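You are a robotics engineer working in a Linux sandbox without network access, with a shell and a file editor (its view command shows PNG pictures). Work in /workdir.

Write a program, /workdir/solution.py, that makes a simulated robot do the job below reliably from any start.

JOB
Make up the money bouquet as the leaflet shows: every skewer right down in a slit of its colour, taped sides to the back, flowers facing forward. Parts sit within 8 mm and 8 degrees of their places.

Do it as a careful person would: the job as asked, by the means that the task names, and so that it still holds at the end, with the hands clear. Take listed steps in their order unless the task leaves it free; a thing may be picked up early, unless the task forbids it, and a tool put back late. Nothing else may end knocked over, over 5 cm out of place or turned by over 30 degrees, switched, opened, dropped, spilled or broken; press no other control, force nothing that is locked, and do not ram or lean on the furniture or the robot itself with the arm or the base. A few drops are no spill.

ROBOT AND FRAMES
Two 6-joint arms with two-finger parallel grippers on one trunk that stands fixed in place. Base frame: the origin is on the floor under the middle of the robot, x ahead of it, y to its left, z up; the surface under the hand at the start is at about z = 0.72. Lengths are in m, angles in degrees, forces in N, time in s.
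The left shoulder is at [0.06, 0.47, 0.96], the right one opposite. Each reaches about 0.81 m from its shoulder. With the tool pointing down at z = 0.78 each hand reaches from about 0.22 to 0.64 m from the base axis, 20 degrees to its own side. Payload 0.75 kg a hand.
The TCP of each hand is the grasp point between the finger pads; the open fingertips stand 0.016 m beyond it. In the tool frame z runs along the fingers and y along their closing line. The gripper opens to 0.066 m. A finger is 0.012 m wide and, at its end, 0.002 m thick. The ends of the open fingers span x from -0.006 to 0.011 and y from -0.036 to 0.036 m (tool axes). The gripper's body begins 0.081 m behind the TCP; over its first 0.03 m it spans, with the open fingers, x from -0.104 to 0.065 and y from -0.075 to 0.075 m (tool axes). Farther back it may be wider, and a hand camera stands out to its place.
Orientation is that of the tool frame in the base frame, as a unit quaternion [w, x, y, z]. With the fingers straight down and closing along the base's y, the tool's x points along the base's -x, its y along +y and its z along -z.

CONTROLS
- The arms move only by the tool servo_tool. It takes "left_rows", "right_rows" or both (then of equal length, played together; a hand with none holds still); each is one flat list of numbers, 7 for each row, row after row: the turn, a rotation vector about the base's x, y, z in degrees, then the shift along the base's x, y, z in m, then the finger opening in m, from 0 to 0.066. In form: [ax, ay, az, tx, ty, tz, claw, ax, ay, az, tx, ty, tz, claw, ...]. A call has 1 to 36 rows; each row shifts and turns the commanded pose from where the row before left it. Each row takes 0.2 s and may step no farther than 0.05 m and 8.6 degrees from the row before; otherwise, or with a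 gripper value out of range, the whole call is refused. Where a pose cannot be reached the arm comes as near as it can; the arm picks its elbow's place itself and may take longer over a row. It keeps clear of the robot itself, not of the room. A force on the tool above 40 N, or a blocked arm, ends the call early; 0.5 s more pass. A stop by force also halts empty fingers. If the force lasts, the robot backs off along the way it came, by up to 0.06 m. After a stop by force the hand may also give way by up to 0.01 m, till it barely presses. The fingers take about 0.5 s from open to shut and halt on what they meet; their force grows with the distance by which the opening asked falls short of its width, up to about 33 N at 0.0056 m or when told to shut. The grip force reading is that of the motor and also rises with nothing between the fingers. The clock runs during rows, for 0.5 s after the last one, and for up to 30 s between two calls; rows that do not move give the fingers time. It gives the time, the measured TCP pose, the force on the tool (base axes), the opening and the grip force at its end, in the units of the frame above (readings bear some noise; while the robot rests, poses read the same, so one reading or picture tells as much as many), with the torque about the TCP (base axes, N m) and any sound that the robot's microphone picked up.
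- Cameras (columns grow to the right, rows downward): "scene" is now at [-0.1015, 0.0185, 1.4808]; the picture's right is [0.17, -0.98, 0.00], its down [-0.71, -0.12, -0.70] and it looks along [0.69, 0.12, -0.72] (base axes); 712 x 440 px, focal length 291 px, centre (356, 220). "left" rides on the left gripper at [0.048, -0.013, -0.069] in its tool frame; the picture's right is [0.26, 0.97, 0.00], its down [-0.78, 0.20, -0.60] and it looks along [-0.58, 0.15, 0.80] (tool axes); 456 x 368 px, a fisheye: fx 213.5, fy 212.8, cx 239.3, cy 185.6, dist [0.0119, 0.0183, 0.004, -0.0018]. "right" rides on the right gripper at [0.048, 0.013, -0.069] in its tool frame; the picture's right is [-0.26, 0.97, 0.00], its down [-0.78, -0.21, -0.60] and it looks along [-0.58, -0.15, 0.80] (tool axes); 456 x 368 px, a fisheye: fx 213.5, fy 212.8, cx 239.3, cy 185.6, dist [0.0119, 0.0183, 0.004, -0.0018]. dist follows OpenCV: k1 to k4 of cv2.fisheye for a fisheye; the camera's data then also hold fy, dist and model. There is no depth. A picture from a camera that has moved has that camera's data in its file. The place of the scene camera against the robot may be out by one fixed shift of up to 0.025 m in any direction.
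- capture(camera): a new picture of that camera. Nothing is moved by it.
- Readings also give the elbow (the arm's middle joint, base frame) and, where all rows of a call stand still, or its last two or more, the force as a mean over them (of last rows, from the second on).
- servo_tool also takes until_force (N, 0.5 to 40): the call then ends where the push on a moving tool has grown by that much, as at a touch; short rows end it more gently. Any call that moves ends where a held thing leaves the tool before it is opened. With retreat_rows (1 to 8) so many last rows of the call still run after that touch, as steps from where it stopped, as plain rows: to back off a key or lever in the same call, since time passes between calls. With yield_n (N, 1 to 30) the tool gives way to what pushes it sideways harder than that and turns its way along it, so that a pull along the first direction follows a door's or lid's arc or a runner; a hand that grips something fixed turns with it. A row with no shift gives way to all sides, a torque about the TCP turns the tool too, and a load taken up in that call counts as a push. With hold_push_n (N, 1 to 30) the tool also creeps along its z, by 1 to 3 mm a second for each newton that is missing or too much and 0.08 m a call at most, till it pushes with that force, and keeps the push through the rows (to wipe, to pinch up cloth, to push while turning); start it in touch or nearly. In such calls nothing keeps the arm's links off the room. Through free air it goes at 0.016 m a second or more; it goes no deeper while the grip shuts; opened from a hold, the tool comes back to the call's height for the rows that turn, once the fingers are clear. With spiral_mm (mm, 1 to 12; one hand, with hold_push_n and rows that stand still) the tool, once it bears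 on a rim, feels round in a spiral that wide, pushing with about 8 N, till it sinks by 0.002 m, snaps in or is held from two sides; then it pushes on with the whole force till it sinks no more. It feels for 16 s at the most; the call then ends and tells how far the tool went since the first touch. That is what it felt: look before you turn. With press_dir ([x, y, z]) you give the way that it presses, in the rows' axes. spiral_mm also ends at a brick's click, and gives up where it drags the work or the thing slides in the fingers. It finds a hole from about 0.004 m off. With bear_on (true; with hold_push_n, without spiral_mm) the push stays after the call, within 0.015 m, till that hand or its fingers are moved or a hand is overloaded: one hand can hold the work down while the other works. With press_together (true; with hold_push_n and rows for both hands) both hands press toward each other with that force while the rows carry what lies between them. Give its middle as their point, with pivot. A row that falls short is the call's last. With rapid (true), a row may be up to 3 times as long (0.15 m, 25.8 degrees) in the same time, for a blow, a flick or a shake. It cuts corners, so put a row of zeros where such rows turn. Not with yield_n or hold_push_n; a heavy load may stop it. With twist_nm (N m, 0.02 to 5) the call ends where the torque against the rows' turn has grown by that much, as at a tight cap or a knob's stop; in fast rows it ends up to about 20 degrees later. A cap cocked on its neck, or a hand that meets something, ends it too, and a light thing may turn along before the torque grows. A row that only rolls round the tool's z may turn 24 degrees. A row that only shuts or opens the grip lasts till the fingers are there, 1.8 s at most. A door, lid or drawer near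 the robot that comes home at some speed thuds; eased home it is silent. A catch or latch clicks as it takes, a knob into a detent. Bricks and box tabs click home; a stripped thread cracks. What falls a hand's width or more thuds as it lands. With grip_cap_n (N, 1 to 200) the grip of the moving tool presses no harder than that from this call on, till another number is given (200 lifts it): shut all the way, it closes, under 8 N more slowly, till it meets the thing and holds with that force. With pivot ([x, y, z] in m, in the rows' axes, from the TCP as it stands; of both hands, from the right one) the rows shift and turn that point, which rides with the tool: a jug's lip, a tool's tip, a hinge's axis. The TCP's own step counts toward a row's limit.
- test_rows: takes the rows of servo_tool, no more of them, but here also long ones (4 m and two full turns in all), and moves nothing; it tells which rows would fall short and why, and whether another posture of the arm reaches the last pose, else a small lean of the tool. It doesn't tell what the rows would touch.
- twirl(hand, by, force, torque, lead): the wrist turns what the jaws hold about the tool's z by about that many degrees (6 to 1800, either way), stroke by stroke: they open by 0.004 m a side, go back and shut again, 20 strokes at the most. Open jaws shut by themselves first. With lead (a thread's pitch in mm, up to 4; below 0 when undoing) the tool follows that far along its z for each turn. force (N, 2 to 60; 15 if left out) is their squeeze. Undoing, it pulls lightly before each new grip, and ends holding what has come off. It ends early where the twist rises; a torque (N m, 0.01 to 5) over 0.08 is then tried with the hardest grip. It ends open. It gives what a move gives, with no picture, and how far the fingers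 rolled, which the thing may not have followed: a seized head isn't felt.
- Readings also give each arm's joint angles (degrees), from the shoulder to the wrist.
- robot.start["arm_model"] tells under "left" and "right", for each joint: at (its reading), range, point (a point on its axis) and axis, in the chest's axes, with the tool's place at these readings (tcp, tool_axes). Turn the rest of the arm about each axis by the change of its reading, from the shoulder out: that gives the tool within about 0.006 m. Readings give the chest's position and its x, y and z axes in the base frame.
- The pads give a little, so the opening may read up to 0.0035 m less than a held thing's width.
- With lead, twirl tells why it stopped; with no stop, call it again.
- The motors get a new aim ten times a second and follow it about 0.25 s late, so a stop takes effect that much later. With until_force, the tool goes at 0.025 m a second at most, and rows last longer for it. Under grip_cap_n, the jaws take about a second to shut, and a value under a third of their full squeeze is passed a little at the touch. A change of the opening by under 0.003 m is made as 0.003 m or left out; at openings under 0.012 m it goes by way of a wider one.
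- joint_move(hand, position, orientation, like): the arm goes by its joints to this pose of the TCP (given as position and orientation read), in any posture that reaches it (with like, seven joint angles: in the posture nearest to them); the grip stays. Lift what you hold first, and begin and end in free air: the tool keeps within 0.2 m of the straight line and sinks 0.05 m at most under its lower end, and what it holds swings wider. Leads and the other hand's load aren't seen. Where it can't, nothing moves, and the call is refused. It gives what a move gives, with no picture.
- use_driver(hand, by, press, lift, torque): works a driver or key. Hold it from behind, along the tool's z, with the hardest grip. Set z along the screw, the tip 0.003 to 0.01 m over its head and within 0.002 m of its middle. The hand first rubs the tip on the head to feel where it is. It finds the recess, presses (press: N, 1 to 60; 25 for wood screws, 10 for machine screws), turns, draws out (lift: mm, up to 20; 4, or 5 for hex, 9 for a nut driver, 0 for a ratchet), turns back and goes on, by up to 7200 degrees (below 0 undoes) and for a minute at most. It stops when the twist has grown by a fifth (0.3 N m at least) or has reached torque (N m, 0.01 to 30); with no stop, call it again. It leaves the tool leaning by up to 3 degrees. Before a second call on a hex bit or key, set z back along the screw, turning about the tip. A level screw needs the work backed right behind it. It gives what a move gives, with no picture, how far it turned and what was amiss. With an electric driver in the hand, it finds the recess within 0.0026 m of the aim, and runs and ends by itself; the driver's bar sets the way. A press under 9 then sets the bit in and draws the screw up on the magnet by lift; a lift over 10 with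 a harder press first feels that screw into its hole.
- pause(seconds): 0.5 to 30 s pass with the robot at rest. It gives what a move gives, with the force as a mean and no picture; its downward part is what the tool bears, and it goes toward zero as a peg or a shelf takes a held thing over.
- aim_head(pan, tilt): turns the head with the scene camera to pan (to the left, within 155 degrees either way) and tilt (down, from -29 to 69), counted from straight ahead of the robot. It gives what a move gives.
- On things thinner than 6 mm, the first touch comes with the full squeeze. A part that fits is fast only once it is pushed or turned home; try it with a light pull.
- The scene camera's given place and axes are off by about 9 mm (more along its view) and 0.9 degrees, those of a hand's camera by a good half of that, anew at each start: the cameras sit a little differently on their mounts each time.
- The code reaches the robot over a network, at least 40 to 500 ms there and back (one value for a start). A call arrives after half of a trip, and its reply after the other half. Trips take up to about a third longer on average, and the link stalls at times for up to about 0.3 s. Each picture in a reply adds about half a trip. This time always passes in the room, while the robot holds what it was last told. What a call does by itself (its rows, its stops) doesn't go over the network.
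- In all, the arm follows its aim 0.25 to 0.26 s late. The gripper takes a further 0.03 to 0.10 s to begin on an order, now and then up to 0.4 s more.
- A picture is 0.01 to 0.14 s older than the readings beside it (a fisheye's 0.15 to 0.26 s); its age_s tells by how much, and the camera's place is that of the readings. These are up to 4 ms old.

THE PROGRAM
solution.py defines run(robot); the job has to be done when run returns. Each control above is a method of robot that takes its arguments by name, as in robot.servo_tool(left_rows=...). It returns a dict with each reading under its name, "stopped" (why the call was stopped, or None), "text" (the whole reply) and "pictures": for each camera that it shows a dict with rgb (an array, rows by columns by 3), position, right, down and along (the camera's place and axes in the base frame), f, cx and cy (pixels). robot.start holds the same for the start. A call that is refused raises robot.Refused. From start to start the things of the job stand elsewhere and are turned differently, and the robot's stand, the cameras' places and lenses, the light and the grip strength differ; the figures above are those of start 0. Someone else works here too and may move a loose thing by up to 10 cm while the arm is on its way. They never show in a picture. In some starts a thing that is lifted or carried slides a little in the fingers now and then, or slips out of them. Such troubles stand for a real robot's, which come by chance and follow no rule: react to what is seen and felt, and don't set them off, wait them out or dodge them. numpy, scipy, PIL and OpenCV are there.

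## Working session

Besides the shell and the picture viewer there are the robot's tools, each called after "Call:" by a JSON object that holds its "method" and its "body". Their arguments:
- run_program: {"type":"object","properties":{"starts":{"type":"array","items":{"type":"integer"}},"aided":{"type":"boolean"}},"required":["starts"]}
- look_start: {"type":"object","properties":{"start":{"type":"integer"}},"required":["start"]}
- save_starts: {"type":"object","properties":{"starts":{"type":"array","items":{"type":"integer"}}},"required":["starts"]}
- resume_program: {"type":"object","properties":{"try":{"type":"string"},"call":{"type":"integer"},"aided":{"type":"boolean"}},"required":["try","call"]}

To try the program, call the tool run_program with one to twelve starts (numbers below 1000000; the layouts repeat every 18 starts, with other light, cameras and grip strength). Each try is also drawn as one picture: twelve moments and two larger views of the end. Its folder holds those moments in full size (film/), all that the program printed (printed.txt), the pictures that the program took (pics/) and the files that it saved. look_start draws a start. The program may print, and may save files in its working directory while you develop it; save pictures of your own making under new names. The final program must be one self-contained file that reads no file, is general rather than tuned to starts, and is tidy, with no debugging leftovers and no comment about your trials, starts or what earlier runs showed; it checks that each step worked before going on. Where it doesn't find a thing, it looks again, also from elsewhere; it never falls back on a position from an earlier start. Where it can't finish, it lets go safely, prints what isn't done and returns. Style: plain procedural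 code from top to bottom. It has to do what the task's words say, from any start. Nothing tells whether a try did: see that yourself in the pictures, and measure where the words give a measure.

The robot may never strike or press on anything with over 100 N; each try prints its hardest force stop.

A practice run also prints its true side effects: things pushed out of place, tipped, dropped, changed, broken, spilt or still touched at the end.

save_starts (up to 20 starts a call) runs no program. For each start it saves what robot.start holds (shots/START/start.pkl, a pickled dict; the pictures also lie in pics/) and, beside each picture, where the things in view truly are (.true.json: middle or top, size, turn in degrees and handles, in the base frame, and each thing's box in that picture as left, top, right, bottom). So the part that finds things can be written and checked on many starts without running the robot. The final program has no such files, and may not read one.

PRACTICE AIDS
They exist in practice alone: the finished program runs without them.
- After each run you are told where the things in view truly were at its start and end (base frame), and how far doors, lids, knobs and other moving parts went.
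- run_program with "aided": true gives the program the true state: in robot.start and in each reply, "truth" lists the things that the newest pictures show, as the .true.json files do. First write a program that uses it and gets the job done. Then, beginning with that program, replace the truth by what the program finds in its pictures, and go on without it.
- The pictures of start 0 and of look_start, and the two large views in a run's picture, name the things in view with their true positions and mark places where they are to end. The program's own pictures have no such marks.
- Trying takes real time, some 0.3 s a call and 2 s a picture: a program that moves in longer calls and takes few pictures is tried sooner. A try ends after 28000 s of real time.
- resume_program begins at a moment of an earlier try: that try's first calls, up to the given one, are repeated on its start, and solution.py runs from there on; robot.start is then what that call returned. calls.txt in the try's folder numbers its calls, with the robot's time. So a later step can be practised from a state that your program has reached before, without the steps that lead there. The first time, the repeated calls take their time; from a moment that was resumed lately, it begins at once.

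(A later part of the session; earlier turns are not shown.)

```bash
cd /workdir && cat src/i_handle.py src/j_job.py
```

```text
# ---------------------------------------------------------------- handling

GENTLE_GRIP, LIGHT_GRIP = 8, 6


def touch_down(hand):
    """Lower the fingertips till they rest lightly on what is under them."""
    height = tool(hand)[2, 3]
    for count in range(1, 8):
        creep(hand, UP * -0.002)
        if tool(hand)[2, 3] > height - 0.002 * count + 0.005:
            return


def close_on(part, hand, grasp, lightly=False):
    """Come up to a part along the fingers and take hold of it; gives the part's pose in the tool's frame."""
    T, thickness = pose_of(part) @ grasp['G'], KINDS[part['kind']][4]
    heading, short = (-UP, 0.005) if grasp['style'] == 'tips' else (T[:3, 2], 0)
    if (not glide(hand, shifted(T, -0.028 * heading))
            or norm(home_in(hand, shifted(T, -short * heading), heading, (0.022, 0.014, 0.006))) > 0.004):
        raise Trouble('the hand met something')
    if short:
        touch_down(hand)
    before, soft = pose_of(part), grasp['style'] == 'face' and thickness > 0.01
    grip(hand, 0.0, grip_cap_n=LIGHT_GRIP if lightly else GENTLE_GRIP if soft else 200)
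    opening = grip(hand, 0.0)
    if opening < (0.003 if soft else 0.0015 if grasp['style'] != 'face' else -1):
        raise Trouble('the fingers closed on nothing')
    # The pads square the part up and centre it between them.
    hold = inverse(tool(hand)) @ before
    axis = 0 if grasp['style'] == 'face' else 1
    squared = nudge([*np.cross(hold[:3, axis], (0, np.sign(hold[1, axis]), 0)), 0, 0, 0])[:3, :3] @ hold[:3, :3]
    spot = (grasp['G'] @ frame(p=(0, 0, 0.005)))[:3, 3]
    return frame(squared, apply(hold, spot) * (1, 0, 1) - squared @ spot)


def let_go(hand, opening, by):
    """Open the fingers and draw them back."""
    grip(hand, opening, grip_cap_n=200)
    for share in (1, 0.5):
        path = straight(hand, joints(hand), backed(tool(hand), by * share))
        if path:
            follow(hand, path, 0.012, learn=0.3)
            return


def take(part, hand, grasp, lightly=False):
    """Take hold of a part that stands or lies."""
    part['tried'].append(grasp)
    grip(hand, grasp['claw'], grip_cap_n=200)
    way = way_to(part, hand, grasp, surroundings(without=part))
    if not way:
        raise Trouble('the grasp is out of reach')
    travel(hand, way[1])
    if not part['sunk'] and in_view(part, hand) and not glance(part, hand):
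        raise Trouble('it is no longer where it was')
    try:
        part.update(hold=close_on(part, hand, grasp, lightly), hand=hand, grasp=grasp)
    except Trouble:
        let_go(hand, grasp['claw'], 0.04)
        raise


def pick_up(part, hand, grasp):
    lift = first_move(part)
    take(part, hand, grasp)
    T = tool(hand)
    glide(hand, shifted(T, lift), 0.006, learn=0, force=2.5 * unit(lift) * bool(part['sunk']))
    if part['sunk'] and (tool(hand)[:3, 3] - T[:3, 3]) @ unit(lift) < part['sunk'] + 0.003:
        glide(hand, T, 0.006, learn=0)
        part['hand'] = None
        let_go(hand, grasp['claw'], 0.04)
        raise Trouble('the skewer sticks in the rack')
    part['sunk'] = 0


def as_held(part):
    return dict(part['grasp'], G=inverse(part['hold']), real=True)


def measure_held(part, by_plate=False):
    """Measure how a part sits in the hand; a part that is gone is forgotten."""
    hand = part['hand']
    if examine(part, OTHER[hand], 0.005, 0.06, by_plate):
        return
    still_gripped = part['grasp']['style'] == 'face' or W['reply'][hand + '_opening'] > 0.0015
    if still_gripped and (find_in_hand(part) or find_in_hand(part)):
        raise Trouble('it has moved in the fingers')
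    forget(part)
    raise Trouble('it is no longer in the hand')


def pass_on(part, takes):
    """Pass a part to the other hand, which is to take it by this grasp."""
    giver, taker = part['hand'], OTHER[part['hand']]
    place = meeting(part, giver, as_held(part), takes)
    if not place:
        raise Trouble('no place to pass it on')
    park(taker)
    travel(giver, place[2])
    grip(taker, takes['claw'], grip_cap_n=200)
    measure_held(part)
    T = pose_of(part) @ takes['G']
    way = manage(taker, [backed(T, 0.06), T], surroundings(without=part), takes['claw'], 0.01)
    if not way or hands_apart(giver, as_held(part), takes) < 0.002:
        raise Trouble('the grasp is out of reach')
    travel(taker, way[1])
    try:
        hold, opening = close_on(part, taker, takes), part['grasp']['claw']
    except Trouble:
        let_go(taker, takes['claw'], 0.06)
        raise
    part.update(hand=taker, hold=hold, grasp=takes)
    let_go(giver, opening, 0.06)
    park(giver)


def tip_in(slit, part):
    """The skewer's point in the slit's frame."""
    return (inverse(slit_frame(slit)) @ pose_of(part))[:3, 3]


def over(part, slit, spot):
    """The tool's pose that holds a skewer parallel to a slit, with its point at this spot of the slit's frame."""
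    return slit_frame(slit) @ frame(p=spot) @ inverse(part['hold'])


def enter(part, slit, aside):
    """Lower the point into the slit's mouth under a light push; False if it stays outside."""
    hand, S = part['hand'], slit_frame(slit)
    # A leaning slit's mouth is wider on the side that it leans to.
    aim = np.sin(np.radians(SLITS[slit][3:])) * (0.0025, 0.005) + aside
    glide(hand, over(part, slit, (*aim, 0.02)))
    home_in(hand, over(part, slit, (*aim, 0.007)), -S[:3, 2], (0.008,), part['hold'][:3, 3], 0.0015)
    glance(part, OTHER[hand], by_plate=True)
    home_in(hand, over(part, slit, (*aim, 0.004)), -S[:3, 2], (), part['hold'][:3, 3])
    tip = tip_in(slit, part)
    sent, stalled = tip[2], 0
    for _ in range(14):
        inside = tip[2] < -0.002
        miss = np.zeros(2) if inside or tip[2] - sent > 0.003 else aim - tip[:2]
        down = np.clip(sent - tip[2] + (0.011 if inside else 0.007), 0, 0.004 if inside else 0.003)
        if (abs(miss) > (0.001, 0.0018)).any() and tip[2] > 0.0005 and stalled < 4:
            down, stalled = 0.0003, stalled + 1
        elif down < 0.0008:
            break
        creep(hand, S[:3, :3] @ (*0.6 * miss, -down))
        sent, tip = sent - down, tip_in(slit, part)
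        if tip[2] < -0.009:
            break
    part['lag'] = tip[2] - sent
    return tip[2] < -0.006


def in_mouth(part, slit):
    """Whether a held skewer that seems to have sunk is seen to run into its slit."""
    part['sunk'] = -tip_in(slit, part)[2]
    seen = examine(part, OTHER[part['hand']], 0.003, 0.04, by_plate=True)
    T = inverse(slit_frame(slit)) @ pose_of(part)
    crossing_point = T[:2, 3] - T[:2, 2] * T[2, 3] / T[2, 2]
    if seen and (abs(crossing_point) < (0.0035, 0.005)).all():
        return True
    part['sunk'] = 0
    return False


def push(part, slit, depth, lag=0.0):
    """Push a held part down its slit, as far as depth or till it stops; then ease off and let go."""
    hand, S = part['hand'], slit_frame(slit)
    sent = tip_in(slit, part)[2] - lag
    for _ in range(16):
        tip = tip_in(slit, part)
        down = min(0.006, max(tip[2] + depth, 0), sent - tip[2] + 0.012)
        if down < 0.001:
            break
        aside = apply(inverse(S), tool(hand)[:3, 3]) - inverse(part['hold'])[:3, 3]
        creep(hand, S[:3, :3] @ (*-0.6 * aside[:2], -down))
        sent -= down
    depth = -tip_in(slit, part)[2]
    creep(hand, S[:3, 2] * max(-depth - sent, 0))
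    if depth < 0.012:
        raise Trouble('the skewer does not go down')
    depth = min(depth, SLIT_DEPTH)
    part.update(pose=raised(S, -depth), hand=None, sunk=depth, slit=slit, last_hand=hand)
    let_go(hand, loose(part['kind'], part['grasp']), 0.05)


ASIDE = np.array([(0, 0), (0, 0), (0, 0), (1.5, 0), (-1.5, 0), (0, 2), (0, -2), (0, 0)]) / 1000


def put_in(part, slit):
    hand = part['hand']
    way = way_in(part, slit, hand, as_held(part), surroundings(without=part))
    park(OTHER[hand])
    travel(hand, way[1])
    grip(OTHER[hand], 0.04, grip_cap_n=200)
    for attempt, aside in enumerate(ASIDE):
        if attempt % 2 == 0:
            measure_held(part, by_plate=True)
        way = way_in(part, slit, hand, as_held(part), surroundings(without=part))
        if not way:
            raise Trouble('the slit is out of reach')
        try:
            if not enter(part, slit, aside):
                glance(part, OTHER[hand], by_plate=True, on_plate=True)
            elif in_mouth(part, slit):
                push(part, slit, way[2], part['lag'])
                return
        finally:
            if part['hand']:
                part['sunk'] = 0
                glide(hand, shifted(tool(hand), slit_frame(slit)[:3, 2] * max(0.025 - tip_in(slit, part)[2], 0)), learn=0)
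    raise Trouble('the skewer does not find its slit')


def press_home(part):
    """Take a part that is not right down lightly, and push it on."""
    ways = ways_to(part)
    if not ways:
        raise Trouble('it cannot be reached to press it home')
    _, hand, grasp = min(ways, key=lambda way: way[0] + 7 * way[2]['height'])
    park(OTHER[hand])
    take(part, hand, grasp, lightly=True)
    push(part, part['slit'], SLIT_DEPTH + 0.003)


# ---------------------------------------------------------------- the job

# The leaflet's steps; the slits of one step may be filled in any order.
STEPS = [(0,), (1, 2), (3, 4), (5,), (6, 7), (8, 9), (10, 11)]


def kind_for(slit):
    return next(kind for kind in KINDS if KINDS[kind][0] == SLITS[slit][0])


def part_for(slit):
    """The part that is in a slit, else the one that is held for it, else the foremost free one of its colour."""
    parts = [part for part in W['parts'] if part['kind'] == kind_for(slit) and part['slit'] in (slit, None)]
    return min(parts, key=lambda part: (part['slit'] is None, not part['hand'], len(part['tried']) // 3, part['pose'][0, 3]),
               default=None)


def fetch(part, slit):
    """Measure a free part and pick it up in the way that suits its slit."""
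    hand = hand_for(part['pose'][:3, 3])
    park(OTHER[hand])
    grip(hand, 0.04, grip_cap_n=200)
    if not examine(part, hand, *((0.006, 0.03) if part['sunk'] else (0.005, 0.08))):
        forget(part)
        raise Trouble('it is not where it was')
    pick = best_pick(part, slit, ways_in(part, slit))
    if not pick:
        part['tried'] += W['grasps'][part['kind']][:3]
        raise Trouble('there is no way to pick it up')
    park(OTHER[pick[1]])
    pick_up(part, pick[1], pick[2][0])


def carry_on(part, slit):
    """Put a held part into its slit, or pass it on if another grasp is better for that."""
    hand, grasp = part['hand'], as_held(part)
    options = onward(part, slit, hand, grasp, ways_in(part, slit), True)
    chain = next((chain for _, chain in options[:12] if workable(part, hand, [grasp] + chain)), None)
    if chain is None:
        raise Trouble('there is no way into the slit')
    if chain:
        pass_on(part, chain[0])
    else:
        put_in(part, slit)


def is_home(part):
    """Whether a part is seen to be right down in its slit."""
    hand = part['last_hand']
    park(OTHER[hand])
    grip(hand, 0.04, grip_cap_n=200)
    for _ in range(3):
        depth = seen_depth(part, hand)
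        if depth is not None:
            part['sunk'] = depth
            return depth > SLIT_DEPTH - 0.003
    forget(part)
    raise Trouble('it is not seen in its slit')


def fill(slit):
    """Get a part of the slit's colour right down into it; False if that does not work out."""
    troubles = 0
    for _ in range(30):
        part = part_for(slit)
        try:
            if part is None:
                search(kind_for(slit), [])
            elif part['hand']:
                carry_on(part, slit)
            elif part['slit'] is None:
                fetch(part, slit)
            elif is_home(part):
                return True
            else:
                press_home(part)
        except Trouble as trouble:
            print('%s slit: %s' % (SLITS[slit][0], trouble))
            troubles += 1
            if troubles > 7:
                break
    return False


def prepare():
    """Raise the hands, find the plate, calibrate the arms on it and find the parts."""
    for hand in HANDS:
        by_joints(hand, joints(hand))
        follow(hand, [joints(hand) - (0, 0.22, 0, 0, 0, 0)], learn=0)
        grip(hand, 0.04)
    W['plate'] = find_plate()
    survey(learn_the_arms())


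def run(robot):
    wake(robot)
    W['grasps'] = {kind: grasps(kind) for kind in KINDS}
    prepare()
    for step in STEPS:
        for slit in step:
            if not fill(slit):
                return
    for hand in HANDS:
        park(hand)
```

```bash
cd /workdir && cat src/c_plate.py src/f_look.py src/g_stick.py
```

```text
# ---------------------------------------------------------------- the marked plate

# The plate's frame has its origin in the yellow slit, x to the back and y to the left.
# Each slit: colour, x and y in mm, lean to the back and lean to the left in degrees.
SLITS = [('pink', 35.4, 0, 14, 0), ('pink', 27.8, 21.1, 12.5, 15.5), ('pink', 27.8, -21.1, 12.5, -15.5),
         ('pink', 20.2, 42.1, 11.5, 30), ('pink', 20.2, -42.1, 11.5, -30),
         ('yellow', 0, 0, 0, 0), ('green', -1.15, 36, 0, 22), ('purple', -1.15, -36, 0, -22),
         ('black', -24.4, -15.95, -19, -8.8), ('blue', -24.3, 11.9, -18, 6),
         ('red', -22.4, 38.85, -17.5, 36), ('orange', -22.4, -38.85, -17.5, -36)]
PAINT = {'pink': (224, 106, 160), 'green': (59, 134, 71), 'yellow': (222, 199, 48), 'purple': (139, 79, 185),
         'red': (212, 54, 52), 'blue': (77, 139, 215), 'black': (59, 56, 59), 'orange': (236, 147, 57),
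         'white': (220, 220, 220), 'wrap': (140, 180, 195)}
MARK_HALF = np.array([0.0055, 0.0085])
PLATE_HEIGHT = 0.80


def mark_edges():
    """Points on the straight edges of the marks, with outward normals and the colour step across them."""
    points, normals, steps = [], [], []
    for colour, x, y, back, left in SLITS:
        side = np.sign(left) if abs(left) > 8 else 0
        spots = [(sx * MARK_HALF[0], v, sx, 0) for sx in (-1, 1) for v in np.linspace(-0.0055, 0.0055, 5)
                 if side * v < 1e-4 and not (sx < 0 and colour == 'blue' and v > 0.001)]
        spots += [(u, sy * MARK_HALF[1], 0, sy) for sy in (-1, 1) for u in (-0.0025, 0, 0.0025) if side * sy <= 0]
        for u, v, nx, ny in spots:
            points.append((x / 1000 + u, y / 1000 + v, 0))
            normals.append((nx, ny, 0))
            steps.append(np.log((np.array(PAINT[colour]) + 15) / 235))
    return np.array(points), np.array(normals, float), np.array(steps)


EDGE_POINTS, EDGE_NORMALS, EDGE_STEPS = mark_edges()


def level_grid(half_x, half_y, cell):
    """Points of a level plane, laid out as a map with the back at the top."""
    x, y = np.meshgrid(np.arange(half_x, -half_x - 1e-9, -cell), np.arange(half_y, -half_y - 1e-9, -cell), indexing='ij')
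    return np.stack([x, y, 0 * x], -1)


def plate_drawing(cell):
    G = level_grid(0.046, 0.062, cell)
    image = np.empty(G.shape, np.float32)
    image[:] = PAINT['wrap']
    image[((G[..., 0] - 0.004) / 0.042) ** 4 + (G[..., 1] / 0.056) ** 4 < 1] = PAINT['white']
    for colour, x, y, _, left in SLITS:
        d = G[..., :2] - (x / 1000, y / 1000)
        image[np.all(abs(d) < MARK_HALF, -1)] = PAINT[colour]
        image[np.all(abs(d - (0, left * 1.3e-4)) < (0.003, 0.005 + abs(left) * 6e-5), -1)] = 55
    return image


def colour_contrast(image):
    return np.dstack([image[..., 0] - image[..., 1], image[..., 1] - image[..., 2], 0.5 * image.mean(2)])


def match_plate(pic, plate, reach, cell=0.001, scales=(0.84, 0.92, 1, 1.09, 1.18), yaws=range(-12, 13, 4)):
    """Search the picture for the plate within reach of a guess; gives the match's quality and the plate's frame."""
    drawing = colour_contrast(cv2.GaussianBlur(plate_drawing(cell), (0, 0), 1.2))
    G, eye, best = level_grid(0.046 + reach, 0.062 + reach, cell), pic['camera'][:3, 3], (-1, plate)
    for scale, yaw in product(scales, yaws):
        guess = frame(plate[:3, :3] @ spin(2, yaw), eye + (plate[:3, 3] - eye) * scale)
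        view = colour_contrast(sample(pic['image'], project(pic, apply(guess, G))))
        _, quality, _, (col, row) = cv2.minMaxLoc(cv2.matchTemplate(view, drawing, cv2.TM_CCOEFF_NORMED))
        if quality > best[0]:
            best = quality, guess @ frame(p=(reach - row * cell, reach - col * cell, 0))
    return best


def find_edges(pic, camera, reach):
    """Look across each mark edge, up to reach pixels; gives edge pixels, their normals and which were found."""
    at = project(pic, EDGE_POINTS, camera)
    along = unit(project(pic, EDGE_POINTS + 0.001 * np.cross(UP, EDGE_NORMALS), camera) - at)
    across = along[:, ::-1] * (1, -1)
    across *= np.sign(((project(pic, EDGE_POINTS + 0.001 * EDGE_NORMALS, camera) - at) * across).sum(1))[:, None]
    s = np.arange(-reach - 2, reach + 2.1, 0.5)
    profile = sample(pic['image'], at[:, None] + s[:, None] * across[:, None])
    step = np.log((profile[:, :-8] + 15) / (profile[:, 8:] + 15))
    score = (step * unit(EDGE_STEPS)[:, None]).sum(2)
    alike = score / (norm(step) + 1e-6)
    outside = profile[:, 8:] / (profile[:, 8:].mean(2, keepdims=True) + 1)
    white = np.median(outside[:, -1], 0)
    score = np.where((alike > 0.93) & (norm(outside - white) < 0.2), score / norm(EDGE_STEPS)[:, None], 0)
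    best, index = (score * (1 - 0.3 * (s[4:-4] / reach) ** 2)).argmax(1), np.arange(len(at))
    window = best[:, None] + np.arange(9)
    rise = np.maximum(np.diff((profile[index[:, None], window] * -EDGE_STEPS[:, None]).sum(2), axis=1), 0) ** 2
    offset = (rise * (s[window[:, 1:]] - 0.25)).sum(1) / (rise.sum(1) + 1e-9)
    return at + offset[:, None] * across, across, (score[index, best] > 0.4) & (score[index, best] < 1.8)


def fit_plate(pic, camera, doubt, reaches):
    """Refine the camera's pose in the plate's frame on the marks' edges.

    doubt is the guess's spread in radians and metres. Gives the pose, what the picture alone tells
    about it (an information matrix) and the number of edges that agree.
    """
    prior, x = np.diag(np.repeat(1 / np.array(doubt) ** 2, 3)), np.zeros(6)
    for reach in reaches:
        pixels, across, found = find_edges(pic, camera @ nudge(x), reach)
        for _ in range(4):
            miss = [((project(pic, EDGE_POINTS, camera @ nudge(x + d)) - pixels) * across).sum(1)
                    for d in np.vstack([np.zeros(6), 1e-5 * np.eye(6)])]
            J, miss = (np.array(miss[1:]) - miss[0]).T / 1e-5, miss[0]
            spread = 0.15 * reach + 0.05
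            weight = found / (1 + (miss / spread) ** 2) / spread ** 2
            information = J.T @ (J * weight[:, None])
            x -= np.linalg.solve(information + prior, J.T @ (miss * weight) + prior @ x)
    return camera @ nudge(x), information, int((found & (abs(miss) < 0.5)).sum())


def tool_pose(hand, motors):
    return forward(hand, motors + W['offset'][hand])


def camera_in_tool(hand):
    return W['mount'][hand] @ nudge(W['mount_error'][hand])


def note_view(hand, motors, camera, information):
    """Keep a measured camera pose (in the plate's frame) for the calibration."""
    spread = np.linalg.inv(information + 1e-3 * np.eye(6)) * 2 + np.diag(np.repeat([0.004, 0.0003], 3) ** 2)
    W['views'].append((hand, motors, camera, np.linalg.cholesky(np.linalg.inv(spread)).T))


def calibrate():
    """Fit each arm's joint offsets and camera mount, and the plate's place, to all views of the plate."""
    def unpack(x):
        for i, hand in enumerate(HANDS):
            W['offset'][hand], W['mount_error'][hand] = x[12 * i:12 * i + 6], x[12 * i + 6:12 * i + 12]
        W['plate'] = frame(turn(2, x[27]), x[24:27])

    def misfit(x):
        unpack(x)
        parts = [(x - expected) / spread]
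        for hand, (motors, seen, weights) in views.items():
            R, tcp = links(hand, motors + W['offset'][hand])[:2]
            tools = np.tile(np.eye(4), (len(R), 1, 1))
            tools[:, :3, :3], tools[:, :3, 3] = R, tcp
            D = seen @ inverse(W['plate']) @ tools @ camera_in_tool(hand)
            parts.append(np.einsum('nij,nj->ni', weights, np.c_[rotvec(D[:, :3, :3]), D[:, :3, 3]]).ravel())
        return np.concatenate(parts)

    views = {}
    for hand in HANDS:
        own = [(motors, inverse(camera), weights) for h, motors, camera, weights in W['views'] if h == hand]
        if own:
            views[hand] = [np.array(column) for column in zip(*own)]
    plate = W['plate']
    start = np.r_[np.concatenate([np.r_[W['offset'][h], W['mount_error'][h]] for h in HANDS]),
                  plate[:3, 3], np.arctan2(plate[1, 0], plate[0, 0])]
    expected = np.r_[np.zeros(24), plate[:2, 3], PLATE_HEIGHT, start[27]]
    spread = np.r_[np.tile(np.repeat([0.04, 0.006, 0.0035], [6, 3, 3]), 2), 0.05, 0.05, 0.01, 0.1]
    fit = least_squares(misfit, start, x_scale=0.01, loss='soft_l1', f_scale=2, max_nfev=15)
    unpack(fit.x)
    return fit


# ---------------------------------------------------------------- looking

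def around(centre, near, far, count=350):
    """Places for a camera round a point, mostly above it."""
    ways = unit(RANDOM.normal(size=(count, 3)) + (-0.4, 0, 0.5))
    return centre + ways * RANDOM.uniform(near, far, (count, 1))


def in_sight(hand, q, targets, scene):
    """Which of the targets the hand's camera sees at posture q."""
    camera = forward(hand, q) @ camera_in_tool(hand)
    ways, far = unit(targets - camera[:3, 3]), norm(targets - camera[:3, 3])
    steps = np.minimum(np.arange(0.022, far.max(), 0.006), far[:, None] - 0.012)
    line = camera[:3, 3] + ways[:, None] * steps[..., None]
    fingers = hand_balls(hand, W['reply'][hand + '_opening'])[:42]
    own = cdist(line[:, :20].reshape(-1, 3), apply(forward(hand, q), fingers[:, :3])) - fingers[:, 3]
    return ((distance(line, scene).min(1) > 0.003) & (own.reshape(len(line), -1).min(1) > 0.001)
            & (ways @ camera[:3, 2] > 0.7))


def viewpoints(hand, targets, eyes, rate, sight, room=0.02):
    """Postures, best first, from which the hand's camera sees the targets; rate(q, eye) gives their cost."""
    centre, mount, options = targets.mean(0), camera_in_tool(hand)[:3, 3], []
    for eye in np.repeat(eyes, 3, 0):
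        x, y, z = unit(centre - eye)
        R = aimed(np.degrees(np.arctan2(y, x)), -np.degrees(np.arcsin(z)), RANDOM.uniform(-180, 180))
        R = R @ spin(1, RANDOM.uniform(-5, 20))
        for bend in (1, -1):
            q = posture(hand, frame(R, eye - R @ mount), bend)
            if q is not None:
                options.append((rate(q, eye) + strain(hand, q), q))
    options, scene, seen = sorted(options, key=first), surroundings(hand), []
    for cost, q in options:
        if len(seen) >= 12 or seen and cost > min(seen, key=first)[0]:
            break
        if clearance(hand, q, scene, W['reply'][hand + '_opening'])[0] > room:
            share = in_sight(hand, q, targets, sight).mean()
            if share > 0.45:
                seen.append((cost + 3 * (1 - share), q))
    return [q for _, q in sorted(seen, key=first)]


def look(hand, targets, eyes, rate, sight=None, room=0.02):
    """Go to a good viewpoint and take a picture; None if there is none."""
    for q in viewpoints(hand, targets, eyes, rate, sight or surroundings(hand), room)[:2]:
        try:
            travel(hand, q)
        except Trouble:
            continue
        play(hand, [])
        return picture(hand)
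    return None


def effort(hand, q):
    return norm((q - joints(hand)) * JOINT_REACH)


def park(hand):
    """Take a hand out of the other's way."""
    place = np.array([0.3, 0.46 * SIDE[hand], 1.13])
    if norm(tool(hand)[:3, 3] - place) > 0.06:
        options = [posture(hand, frame(aimed(-heading * SIDE[hand], pitch, roll), place), bend) for heading, pitch, roll, bend
                   in product((-30, 0, 30, 60), (0, 30, 60), range(-180, 180, 45), (1, -1))]
        travel(hand, min((q for q in options if q is not None), key=lambda q: effort(hand, q) + strain(hand, q)))


def plate_targets():
    return apply(W['plate'], [(x, y, 0.004) for x in (-0.025, 0, 0.03) for y in (-0.04, 0, 0.04)])


def sight_plate(pic, reach=0.0):
    """Measure a hand camera's pose against the plate, searching within reach first; None if it is not seen well."""
    plate, doubt, reaches = W['plate'], (0.01, 0.002), (4, 3, 2, 1.5)
    if reach:
        quality, plate = match_plate(pic, plate, reach)
        if quality < 0.4:
            return None
        doubt, reaches = (0.1, 0.02), (8, 6, 4, 3, 2, 1.5, 1.5)
    camera, information, count = fit_plate(pic, inverse(plate) @ pic['camera'], doubt, reaches)
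    return (camera, information, count) if count > (70 if reach else 30) else None


def learn_from(pic, sighting):
    note_view(pic['name'], pic['motors'], *sighting[:2])
    spots = [(0.016, y, 0) for y in (-0.02, 0, 0.02)] + [(x, y, 0) for x in (-0.012, 0) for y in (-0.018, 0.018)]
    white = np.median(sample(pic['image'], project(pic, spots, sighting[0])), 0)
    if white.max() < 245:
        W['whites'][pic['name']].append(white / white.mean())


def find_plate():
    """A first guess of the plate's place, from the head's camera."""
    for pan, tilt in ((0, 48), (-25, 45), (25, 45), (0, 30)):
        take_reply(W['robot'].aim_head(pan=pan, tilt=tilt))
        play('left', [], rest=2)
        quality, plate = match_plate(picture('scene'), frame(p=(0.5, 0, PLATE_HEIGHT)), 0.35, 0.002, (1,), range(-20, 21, 5))
        if quality > 0.6:
            return plate
    raise Trouble('the wrapped foot is not in sight')


def unexplored(height):
    """Boxes for the table's sides, as long as it is not known what stands there."""
    return [box(W['plate'], (-0.25, -1, -0.1), (0.3, 1, height))] + [
        box(W['plate'], (-0.22, y, -0.1), (0.3, y + 0.8, 0.18)) for y in (-0.97, 0.17)]


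def learn_the_arms():
    """View the plate from many postures, first from safely high, and calibrate the arms on it; gives the pictures."""
    pictures = []
    for height, near, far, count in ((0.24, 0.3, 0.42, 2), (-0.01, 0.13, 0.3, 7)):
        for hand in HANDS:
            park(OTHER[hand])
            for _ in range(count):
                W['racks'] = []
                sight, W['racks'] = surroundings(hand), unexplored(height)
                done = np.array([joints(hand)] + [motors for h, motors, _, _ in W['views'] if h == hand])
                eyes = around(W['plate'][:3, 3], near, far)
                pic = look(hand, plate_targets(), eyes[unit(eyes - W['plate'][:3, 3])[:, 2] > 0.5],
                           lambda q, eye: 3 * norm(eye - W['plate'][:3, 3]) - 0.4 * norm((done - q) * (2, 2, 2, 1, 1, 1)).min(),
                           sight, 0.03)
                sighting = pic and sight_plate(pic, 0.12 if len(done) < 3 else 0.04)
                if sighting:
                    learn_from(pic, sighting)
                    calibrate()
                    pictures.append(pic)
    if min(sum(view[0] == hand for view in W['views']) for hand in HANDS) < 4:
        raise Trouble('the plate could not be seen well enough')
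    return pictures


def survey_pictures():
    """Pictures of both sides of the table, from the front, from between the racks and from above."""
    pictures, zones = [], W['racks']
    for hand in HANDS[::-1]:
        park(OTHER[hand])
        side = np.array([1, SIDE[hand], 1])
        targets = apply(W['plate'], [side * (x, 0.26, z) for x in (-0.14, -0.05, 0.05) for z in (-0.03, 0.05)])
        for wish in ((-0.2, 0.02, 0.08), (-0.1, 0.05, 0.14), (-0.25, 0.14, 0.16), (-0.22, 0.33, 0.3), (-0.02, 0.46, 0.28)):
            wish, W['racks'] = apply(W['plate'], side * wish), []
            sight, W['racks'] = surroundings(hand), zones
            pictures.append(look(hand, targets, wish + RANDOM.normal(size=(300, 3)) * 0.05,
                                 lambda q, eye: 10 * norm(eye - wish) + 0.3 * effort(hand, q), sight))
    return [pic for pic in pictures if pic]


# ---------------------------------------------------------------- measuring a skewer

def chroma(pic, colours):
    """Red over green and green over blue, as logarithms, with the camera's colour cast taken out."""
    whites = W['whites'].get(pic['name'])
    level = np.log(colours / (np.median(whites, 0) if whites else 1) + 8)
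    return level[..., 0] - level[..., 1], level[..., 1] - level[..., 2]


def like_stick(pic, colours, kind):
    """How much colours are like a bamboo skewer's, or a daisy's stem's (0 to 1)."""
    a, b = chroma(pic, colours)
    if 'daisy' in kind:
        return np.exp(-((a + 0.24) / 0.17) ** 2 - ((b - 0.58) / 0.3) ** 2)
    return np.exp(-((a - 0.21) / 0.17) ** 2 - ((b - a - 0.32) / 0.2) ** 2)


def ridge(like, half, flank):
    """By how much a stripe of this half width (in columns) stands out from both its flanks."""
    u = np.arange(-int(half + flank) - 1, int(half + flank) + 2)
    inner = np.clip(half + 0.5 - abs(u), 0, 1)
    outer = np.clip(half + flank + 0.5 - abs(u), 0, 1) - inner
    mean = [ndimage.correlate1d(like, w / w.sum(), axis=-1, mode='nearest') for w in (inner, outer * (u < 0), outer * (u > 0))]
    return mean[0] - np.maximum(mean[1], mean[2])


def stick_end(like, s, near, reach, sign):
    """Where, within reach of near, the stick's colour begins (sign 1) or ends (-1) along the line; None if unclear."""
    inside, outside = [np.mean([np.roll(like, -way * k) for k in range(1, count)], 0) for way, count in ((sign, 14), (-sign, 8))]
    step = np.where(abs(s - near) < reach, inside - outside, 0)
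    best = step.argmax()
    return s[best] if step[best] > 0.3 and outside[best] < 0.4 * inside[best] else None


def find_stick(pic, T, kind, span, reach, swing):
    """Find a skewer near where pose T puts it, up to reach aside and swing (radians) askew.

    span is the stretch of it that may be in view. Gives rays to two points of its middle line and, if that is
    seen, to its point; or None if it is not found.
    """
    eye, cell, middle = pic['camera'][:3, 3], 0.0003, np.mean(span)
    across = unit(np.cross(T[:3, 2], apply(T, (0, 0, middle)) - eye))
    s, u = np.arange(-reach - 0.01, span[1] + 0.01, 0.0006), np.arange(-1, 1, cell)
    u = u[abs(u) < reach + swing * np.ptp(span) / 2 + 0.007]

    def point(s, u):
        return T[:3, 3] + np.multiply.outer(s, T[:3, 2]) + np.multiply.outer(u, across)

    pixel = norm(point(middle, 0) - eye) / pic['f']
    half = max(abs(across @ T[:3, :2]) @ STICK_HALF, pixel)
    colours = sample(pic['image'], project(pic, point(*np.meshgrid(s, u, indexing='ij'))))
    like = like_stick(pic, colours, kind)
    if half < 2 * pixel:
        # A thin stick is blurred with what is behind it.
        crisp = np.maximum(2.2 * colours - 1.2 * ndimage.gaussian_filter1d(colours, 1.5 * pixel / cell, axis=1), 0)
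        like = np.maximum(like, like_stick(pic, ndimage.gaussian_filter1d(crisp, 2, axis=0), kind))
    stripes = np.float32(np.maximum(ridge(like, half / cell, max(0.002, 2 * pixel) / cell), 0))
    rows, best = (s > span[0]) & (s < span[1]), (0, 0, 0)
    for slope in np.arange(-swing, swing + 1e-9, 0.005):
        columns = np.arange(len(u)) + (slope * (s[rows] - middle) / cell)[:, None]
        score = sample(stripes, np.stack(np.broadcast_arrays(columns, np.flatnonzero(rows)[:, None]), -1)).mean(0)
        score *= (abs(u) < reach) * (1 - 0.3 * (u / reach) ** 2) * (1 - 0.2 * (slope / swing) ** 2)
        best = max(best, (score.max(), u[score.argmax()], slope))
    line = best[1] + best[2] * (s - middle)
    path = np.stack([(line - u[0]) / cell, np.arange(len(s))], -1)
    strength = sample(stripes, path) * rows
    if (strength > 0.15).sum() * 0.0006 < min(0.016, 0.6 * np.ptp(span)):
        return None
    marks = list(np.interp((0.12, 0.88), np.cumsum(strength) / strength.sum(), s))
    end = stick_end(sample(np.float32(like), path), s, 0, reach + 0.002, 1)
    if end is not None and span[0] < 0.01:
        marks.append(end)
    return [unit(point(at, np.interp(at, s, line)) - eye) for at in marks]


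def fit_stick(kind, T, sightings, shift, swing):
    """The pose near T that agrees best with sightings (eye, rays), and how uncertain it is across and along."""
    pivot = frame(p=(0, 0, KINDS[kind][2] / 2))
    seen = [(eye, way, k == 2) for eye, ways in sightings for k, way in enumerate(ways)]

    def posed(x):
        return T @ pivot @ nudge([x[0], x[1], 0, *x[2:]]) @ inverse(pivot)

    def misfit(x):
        P, misses = inverse(posed(x)), list(x / np.repeat([swing, shift], [2, 3]))
        for eye, way, is_point in seen:
            eye, way = apply(P, eye), P[:3, :3] @ way
            flat, error = norm(way[:2]), 0.0002 + 0.0015 * norm(eye - pivot[:3, 3])
            if is_point:
                misses.append((eye[2] - way[2] * (eye[:2] @ way[:2]) / flat ** 2 - 0.0008) * flat / 1.5 / error)
            else:
                misses.append((eye[0] * way[1] - eye[1] * way[0]) / flat / error)
        return np.array(misses)

    while True:
        fit = least_squares(misfit, np.zeros(5), x_scale=[0.02, 0.02, 0.001, 0.001, 0.001], loss='soft_l1', f_scale=1.5)
        if abs(fit.fun[5:]).max(initial=0) < 3.5:
            break
        del seen[abs(fit.fun[5:]).argmax()]
    spread = np.linalg.inv(fit.jac.T @ fit.jac + 1e-6 * np.eye(5))
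    return posed(fit.x), np.sqrt(np.linalg.eigvalsh(spread[2:4, 2:4])[-1]), np.sqrt(spread[4, 4])


def bare_span(part):
    """The stretch of a part's skewer that is neither in a slit nor behind the body."""
    return part['sunk'] + 0.005, KINDS[part['kind']][2] - (0.02 if 'daisy' in part['kind'] else 0.002)


def stick_targets(part):
    low, high = bare_span(part)
    return apply(pose_of(part), [(0, 0, s) for s in np.linspace(low - 0.003, min(high, low + 0.05), 6)])


def view_stick(part, hand, earlier, extra=()):
    """Take a picture of a part's skewer, from another side than the earlier ones (places of the eye)."""
    T, targets = pose_of(part), stick_targets(part)
    centre = targets.mean(0)
    sides = [unit(np.cross(T[:3, 2], eye - centre)) for eye in earlier]

    def rate(q, eye):
        side = np.cross(T[:3, 2], unit(eye - centre))
        return (0.8 * effort(hand, q) + 6 * norm(eye - centre) + 3 * max(0.8 - side @ side, 0)
                + 2.5 * max([(unit(side) @ other) ** 2 for other in sides], default=0))

    sight = surroundings(hand, without=part, extra=part_boxes(part['kind'], T)[1:])
    return look(hand, np.vstack([targets, *extra]), around(centre, 0.11, 0.26), rate, sight)


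def in_view(part, hand):
    """Whether a hand's camera, as it stands, has a good view of a part's skewer."""
    targets = stick_targets(part)
    sight = surroundings(hand, without=part, extra=part_boxes(part['kind'], pose_of(part))[1:])
    return norm(targets[0] - tool(hand)[:3, 3]) < 0.22 and in_sight(hand, joints(hand), targets, sight).mean() > 0.6


def examine(part, hand, shift, swing, by_plate=False):
    """Measure a part's pose with a hand's camera, and the holder's if it helps; False if it is not where expected."""
    guess, eyes, sightings, missed = pose_of(part), [], [], 0
    at_rest = [h for h in (part['hand'], hand) if h and (h != hand or in_view(part, hand))]
    for name in at_rest + [None] * 5:
        pic = picture(name) if name else view_stick(part, hand, eyes, [plate_targets()[1::2]] if by_plate else ())
        if pic is None:
            return False
        if by_plate and pic['name'] == hand:
            set_by_plate(pic)
        ways = find_stick(pic, guess, part['kind'], bare_span(part), 3 * shift, 3 * swing)
        if ways or pic['name'] == hand:
            eyes.append(pic['camera'][:3, 3])
        if not ways:
            missed += pic['name'] == hand
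            if missed > 2:
                return False
            continue
        sightings.append((pic['camera'][:3, 3], ways))
        T, across, along = fit_stick(part['kind'], guess, sightings, shift, swing)
        if across < 0.001 and (along < 0.0015 or part['sunk']):
            set_pose(part, T)
            return True
    return False


def glance(part, hand, by_plate=False, on_plate=False):
    """Correct a part's pose by one picture from where a hand stands; False if the skewer is not where expected."""
    pic, T = picture(hand), pose_of(part)
    if by_plate and not set_by_plate(pic):
        return False
    ways = find_stick(pic, T, part['kind'], bare_span(part), 0.009 if on_plate else 0.006, 0.1 if on_plate else 0.06)
    if ways:
        T = fit_stick(part['kind'], T, [(pic['camera'][:3, 3], ways)], 0.003 if on_plate else 0.0015, 0.025)[0]
        if on_plate and len(ways) == 3:
            T = shifted(T, np.clip(on_level(pic, project(pic, T[:3, 3]), W['plate'][2, 3]) - T[:3, 3], -0.004, 0.004))
        set_pose(part, T)
    return bool(ways)


def seen_depth(part, hand):
    """How deep a part stands in its slit, by where its body begins as seen from the front; None if not seen."""
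    kind, T, S = part['kind'], part['pose'], slit_frame(part['slit'])
    body = KINDS[kind][2]
    targets = apply(T, [(-KINDS[kind][4] * (s > 0), 0, body + s) for s in (-0.018, -0.012, -0.006, 0.004, 0.012)])

    def rate(q, eye):
        way = unit(eye - targets[2]) @ T[:3, :3]
        return 0.8 * effort(hand, q) + 6 * norm(eye - targets[2]) + 3 * (1 + way[0]) + 4 * way[2] ** 2

    eyes = targets[2] + unit(RANDOM.normal(size=(350, 3)) * 0.4 - T[:3, 0]) * RANDOM.uniform(0.12, 0.24, (350, 1))
    pic = look(hand, np.vstack([targets, targets, plate_targets()[1::2]]), eyes, rate, surroundings(hand, without=part))
    if pic is None:
        return None
    set_by_plate(pic)
    ways = find_stick(pic, T, kind, bare_span(part), 0.005, 0.12)
    if not ways:
        return None
    T = fit_stick(kind, T, [(pic['camera'][:3, 3], ways)], 0.003, 0.05)[0]
    s = np.arange(body - 0.035, body + 0.065, 0.0006)
    if 'daisy' in kind:
        head = apply(T, np.stack(np.broadcast_arrays(-0.006, np.linspace(-0.016, 0.016, 9), s[:, None]), -1))
        like = like_tint(pic, sample(pic['image'], project(pic, head)), TINTS[kind]).mean(1)
        begin = s[ndimage.uniform_filter1d(like, 60).argmax()] - 0.02 if like.max() > 0.15 else None
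    else:
        line = apply(T, np.stack(np.broadcast_arrays(-STICK_HALF[0], np.array([-0.001, 0, 0.001]), s[:, None]), -1))
        begin = stick_end(like_stick(pic, sample(pic['image'], project(pic, line)), kind).mean(1), s, body, 0.018, -1)
    if begin is None:
        return None
    part['pose'] = raised(T, begin - body)
    return -apply(inverse(S), part['pose'][:3, 3])[2]


def set_by_plate(pic):
    """Take a camera's pose from the plate in its picture, where that is well seen."""
    sighting = sight_plate(pic)
    if sighting:
        pic['camera'] = W['plate'] @ sighting[0]
    return sighting


def set_pose(part, T):
    if part['hand']:
        part['hold'] = inverse(tool(part['hand'])) @ T
    part['pose'] = T
```

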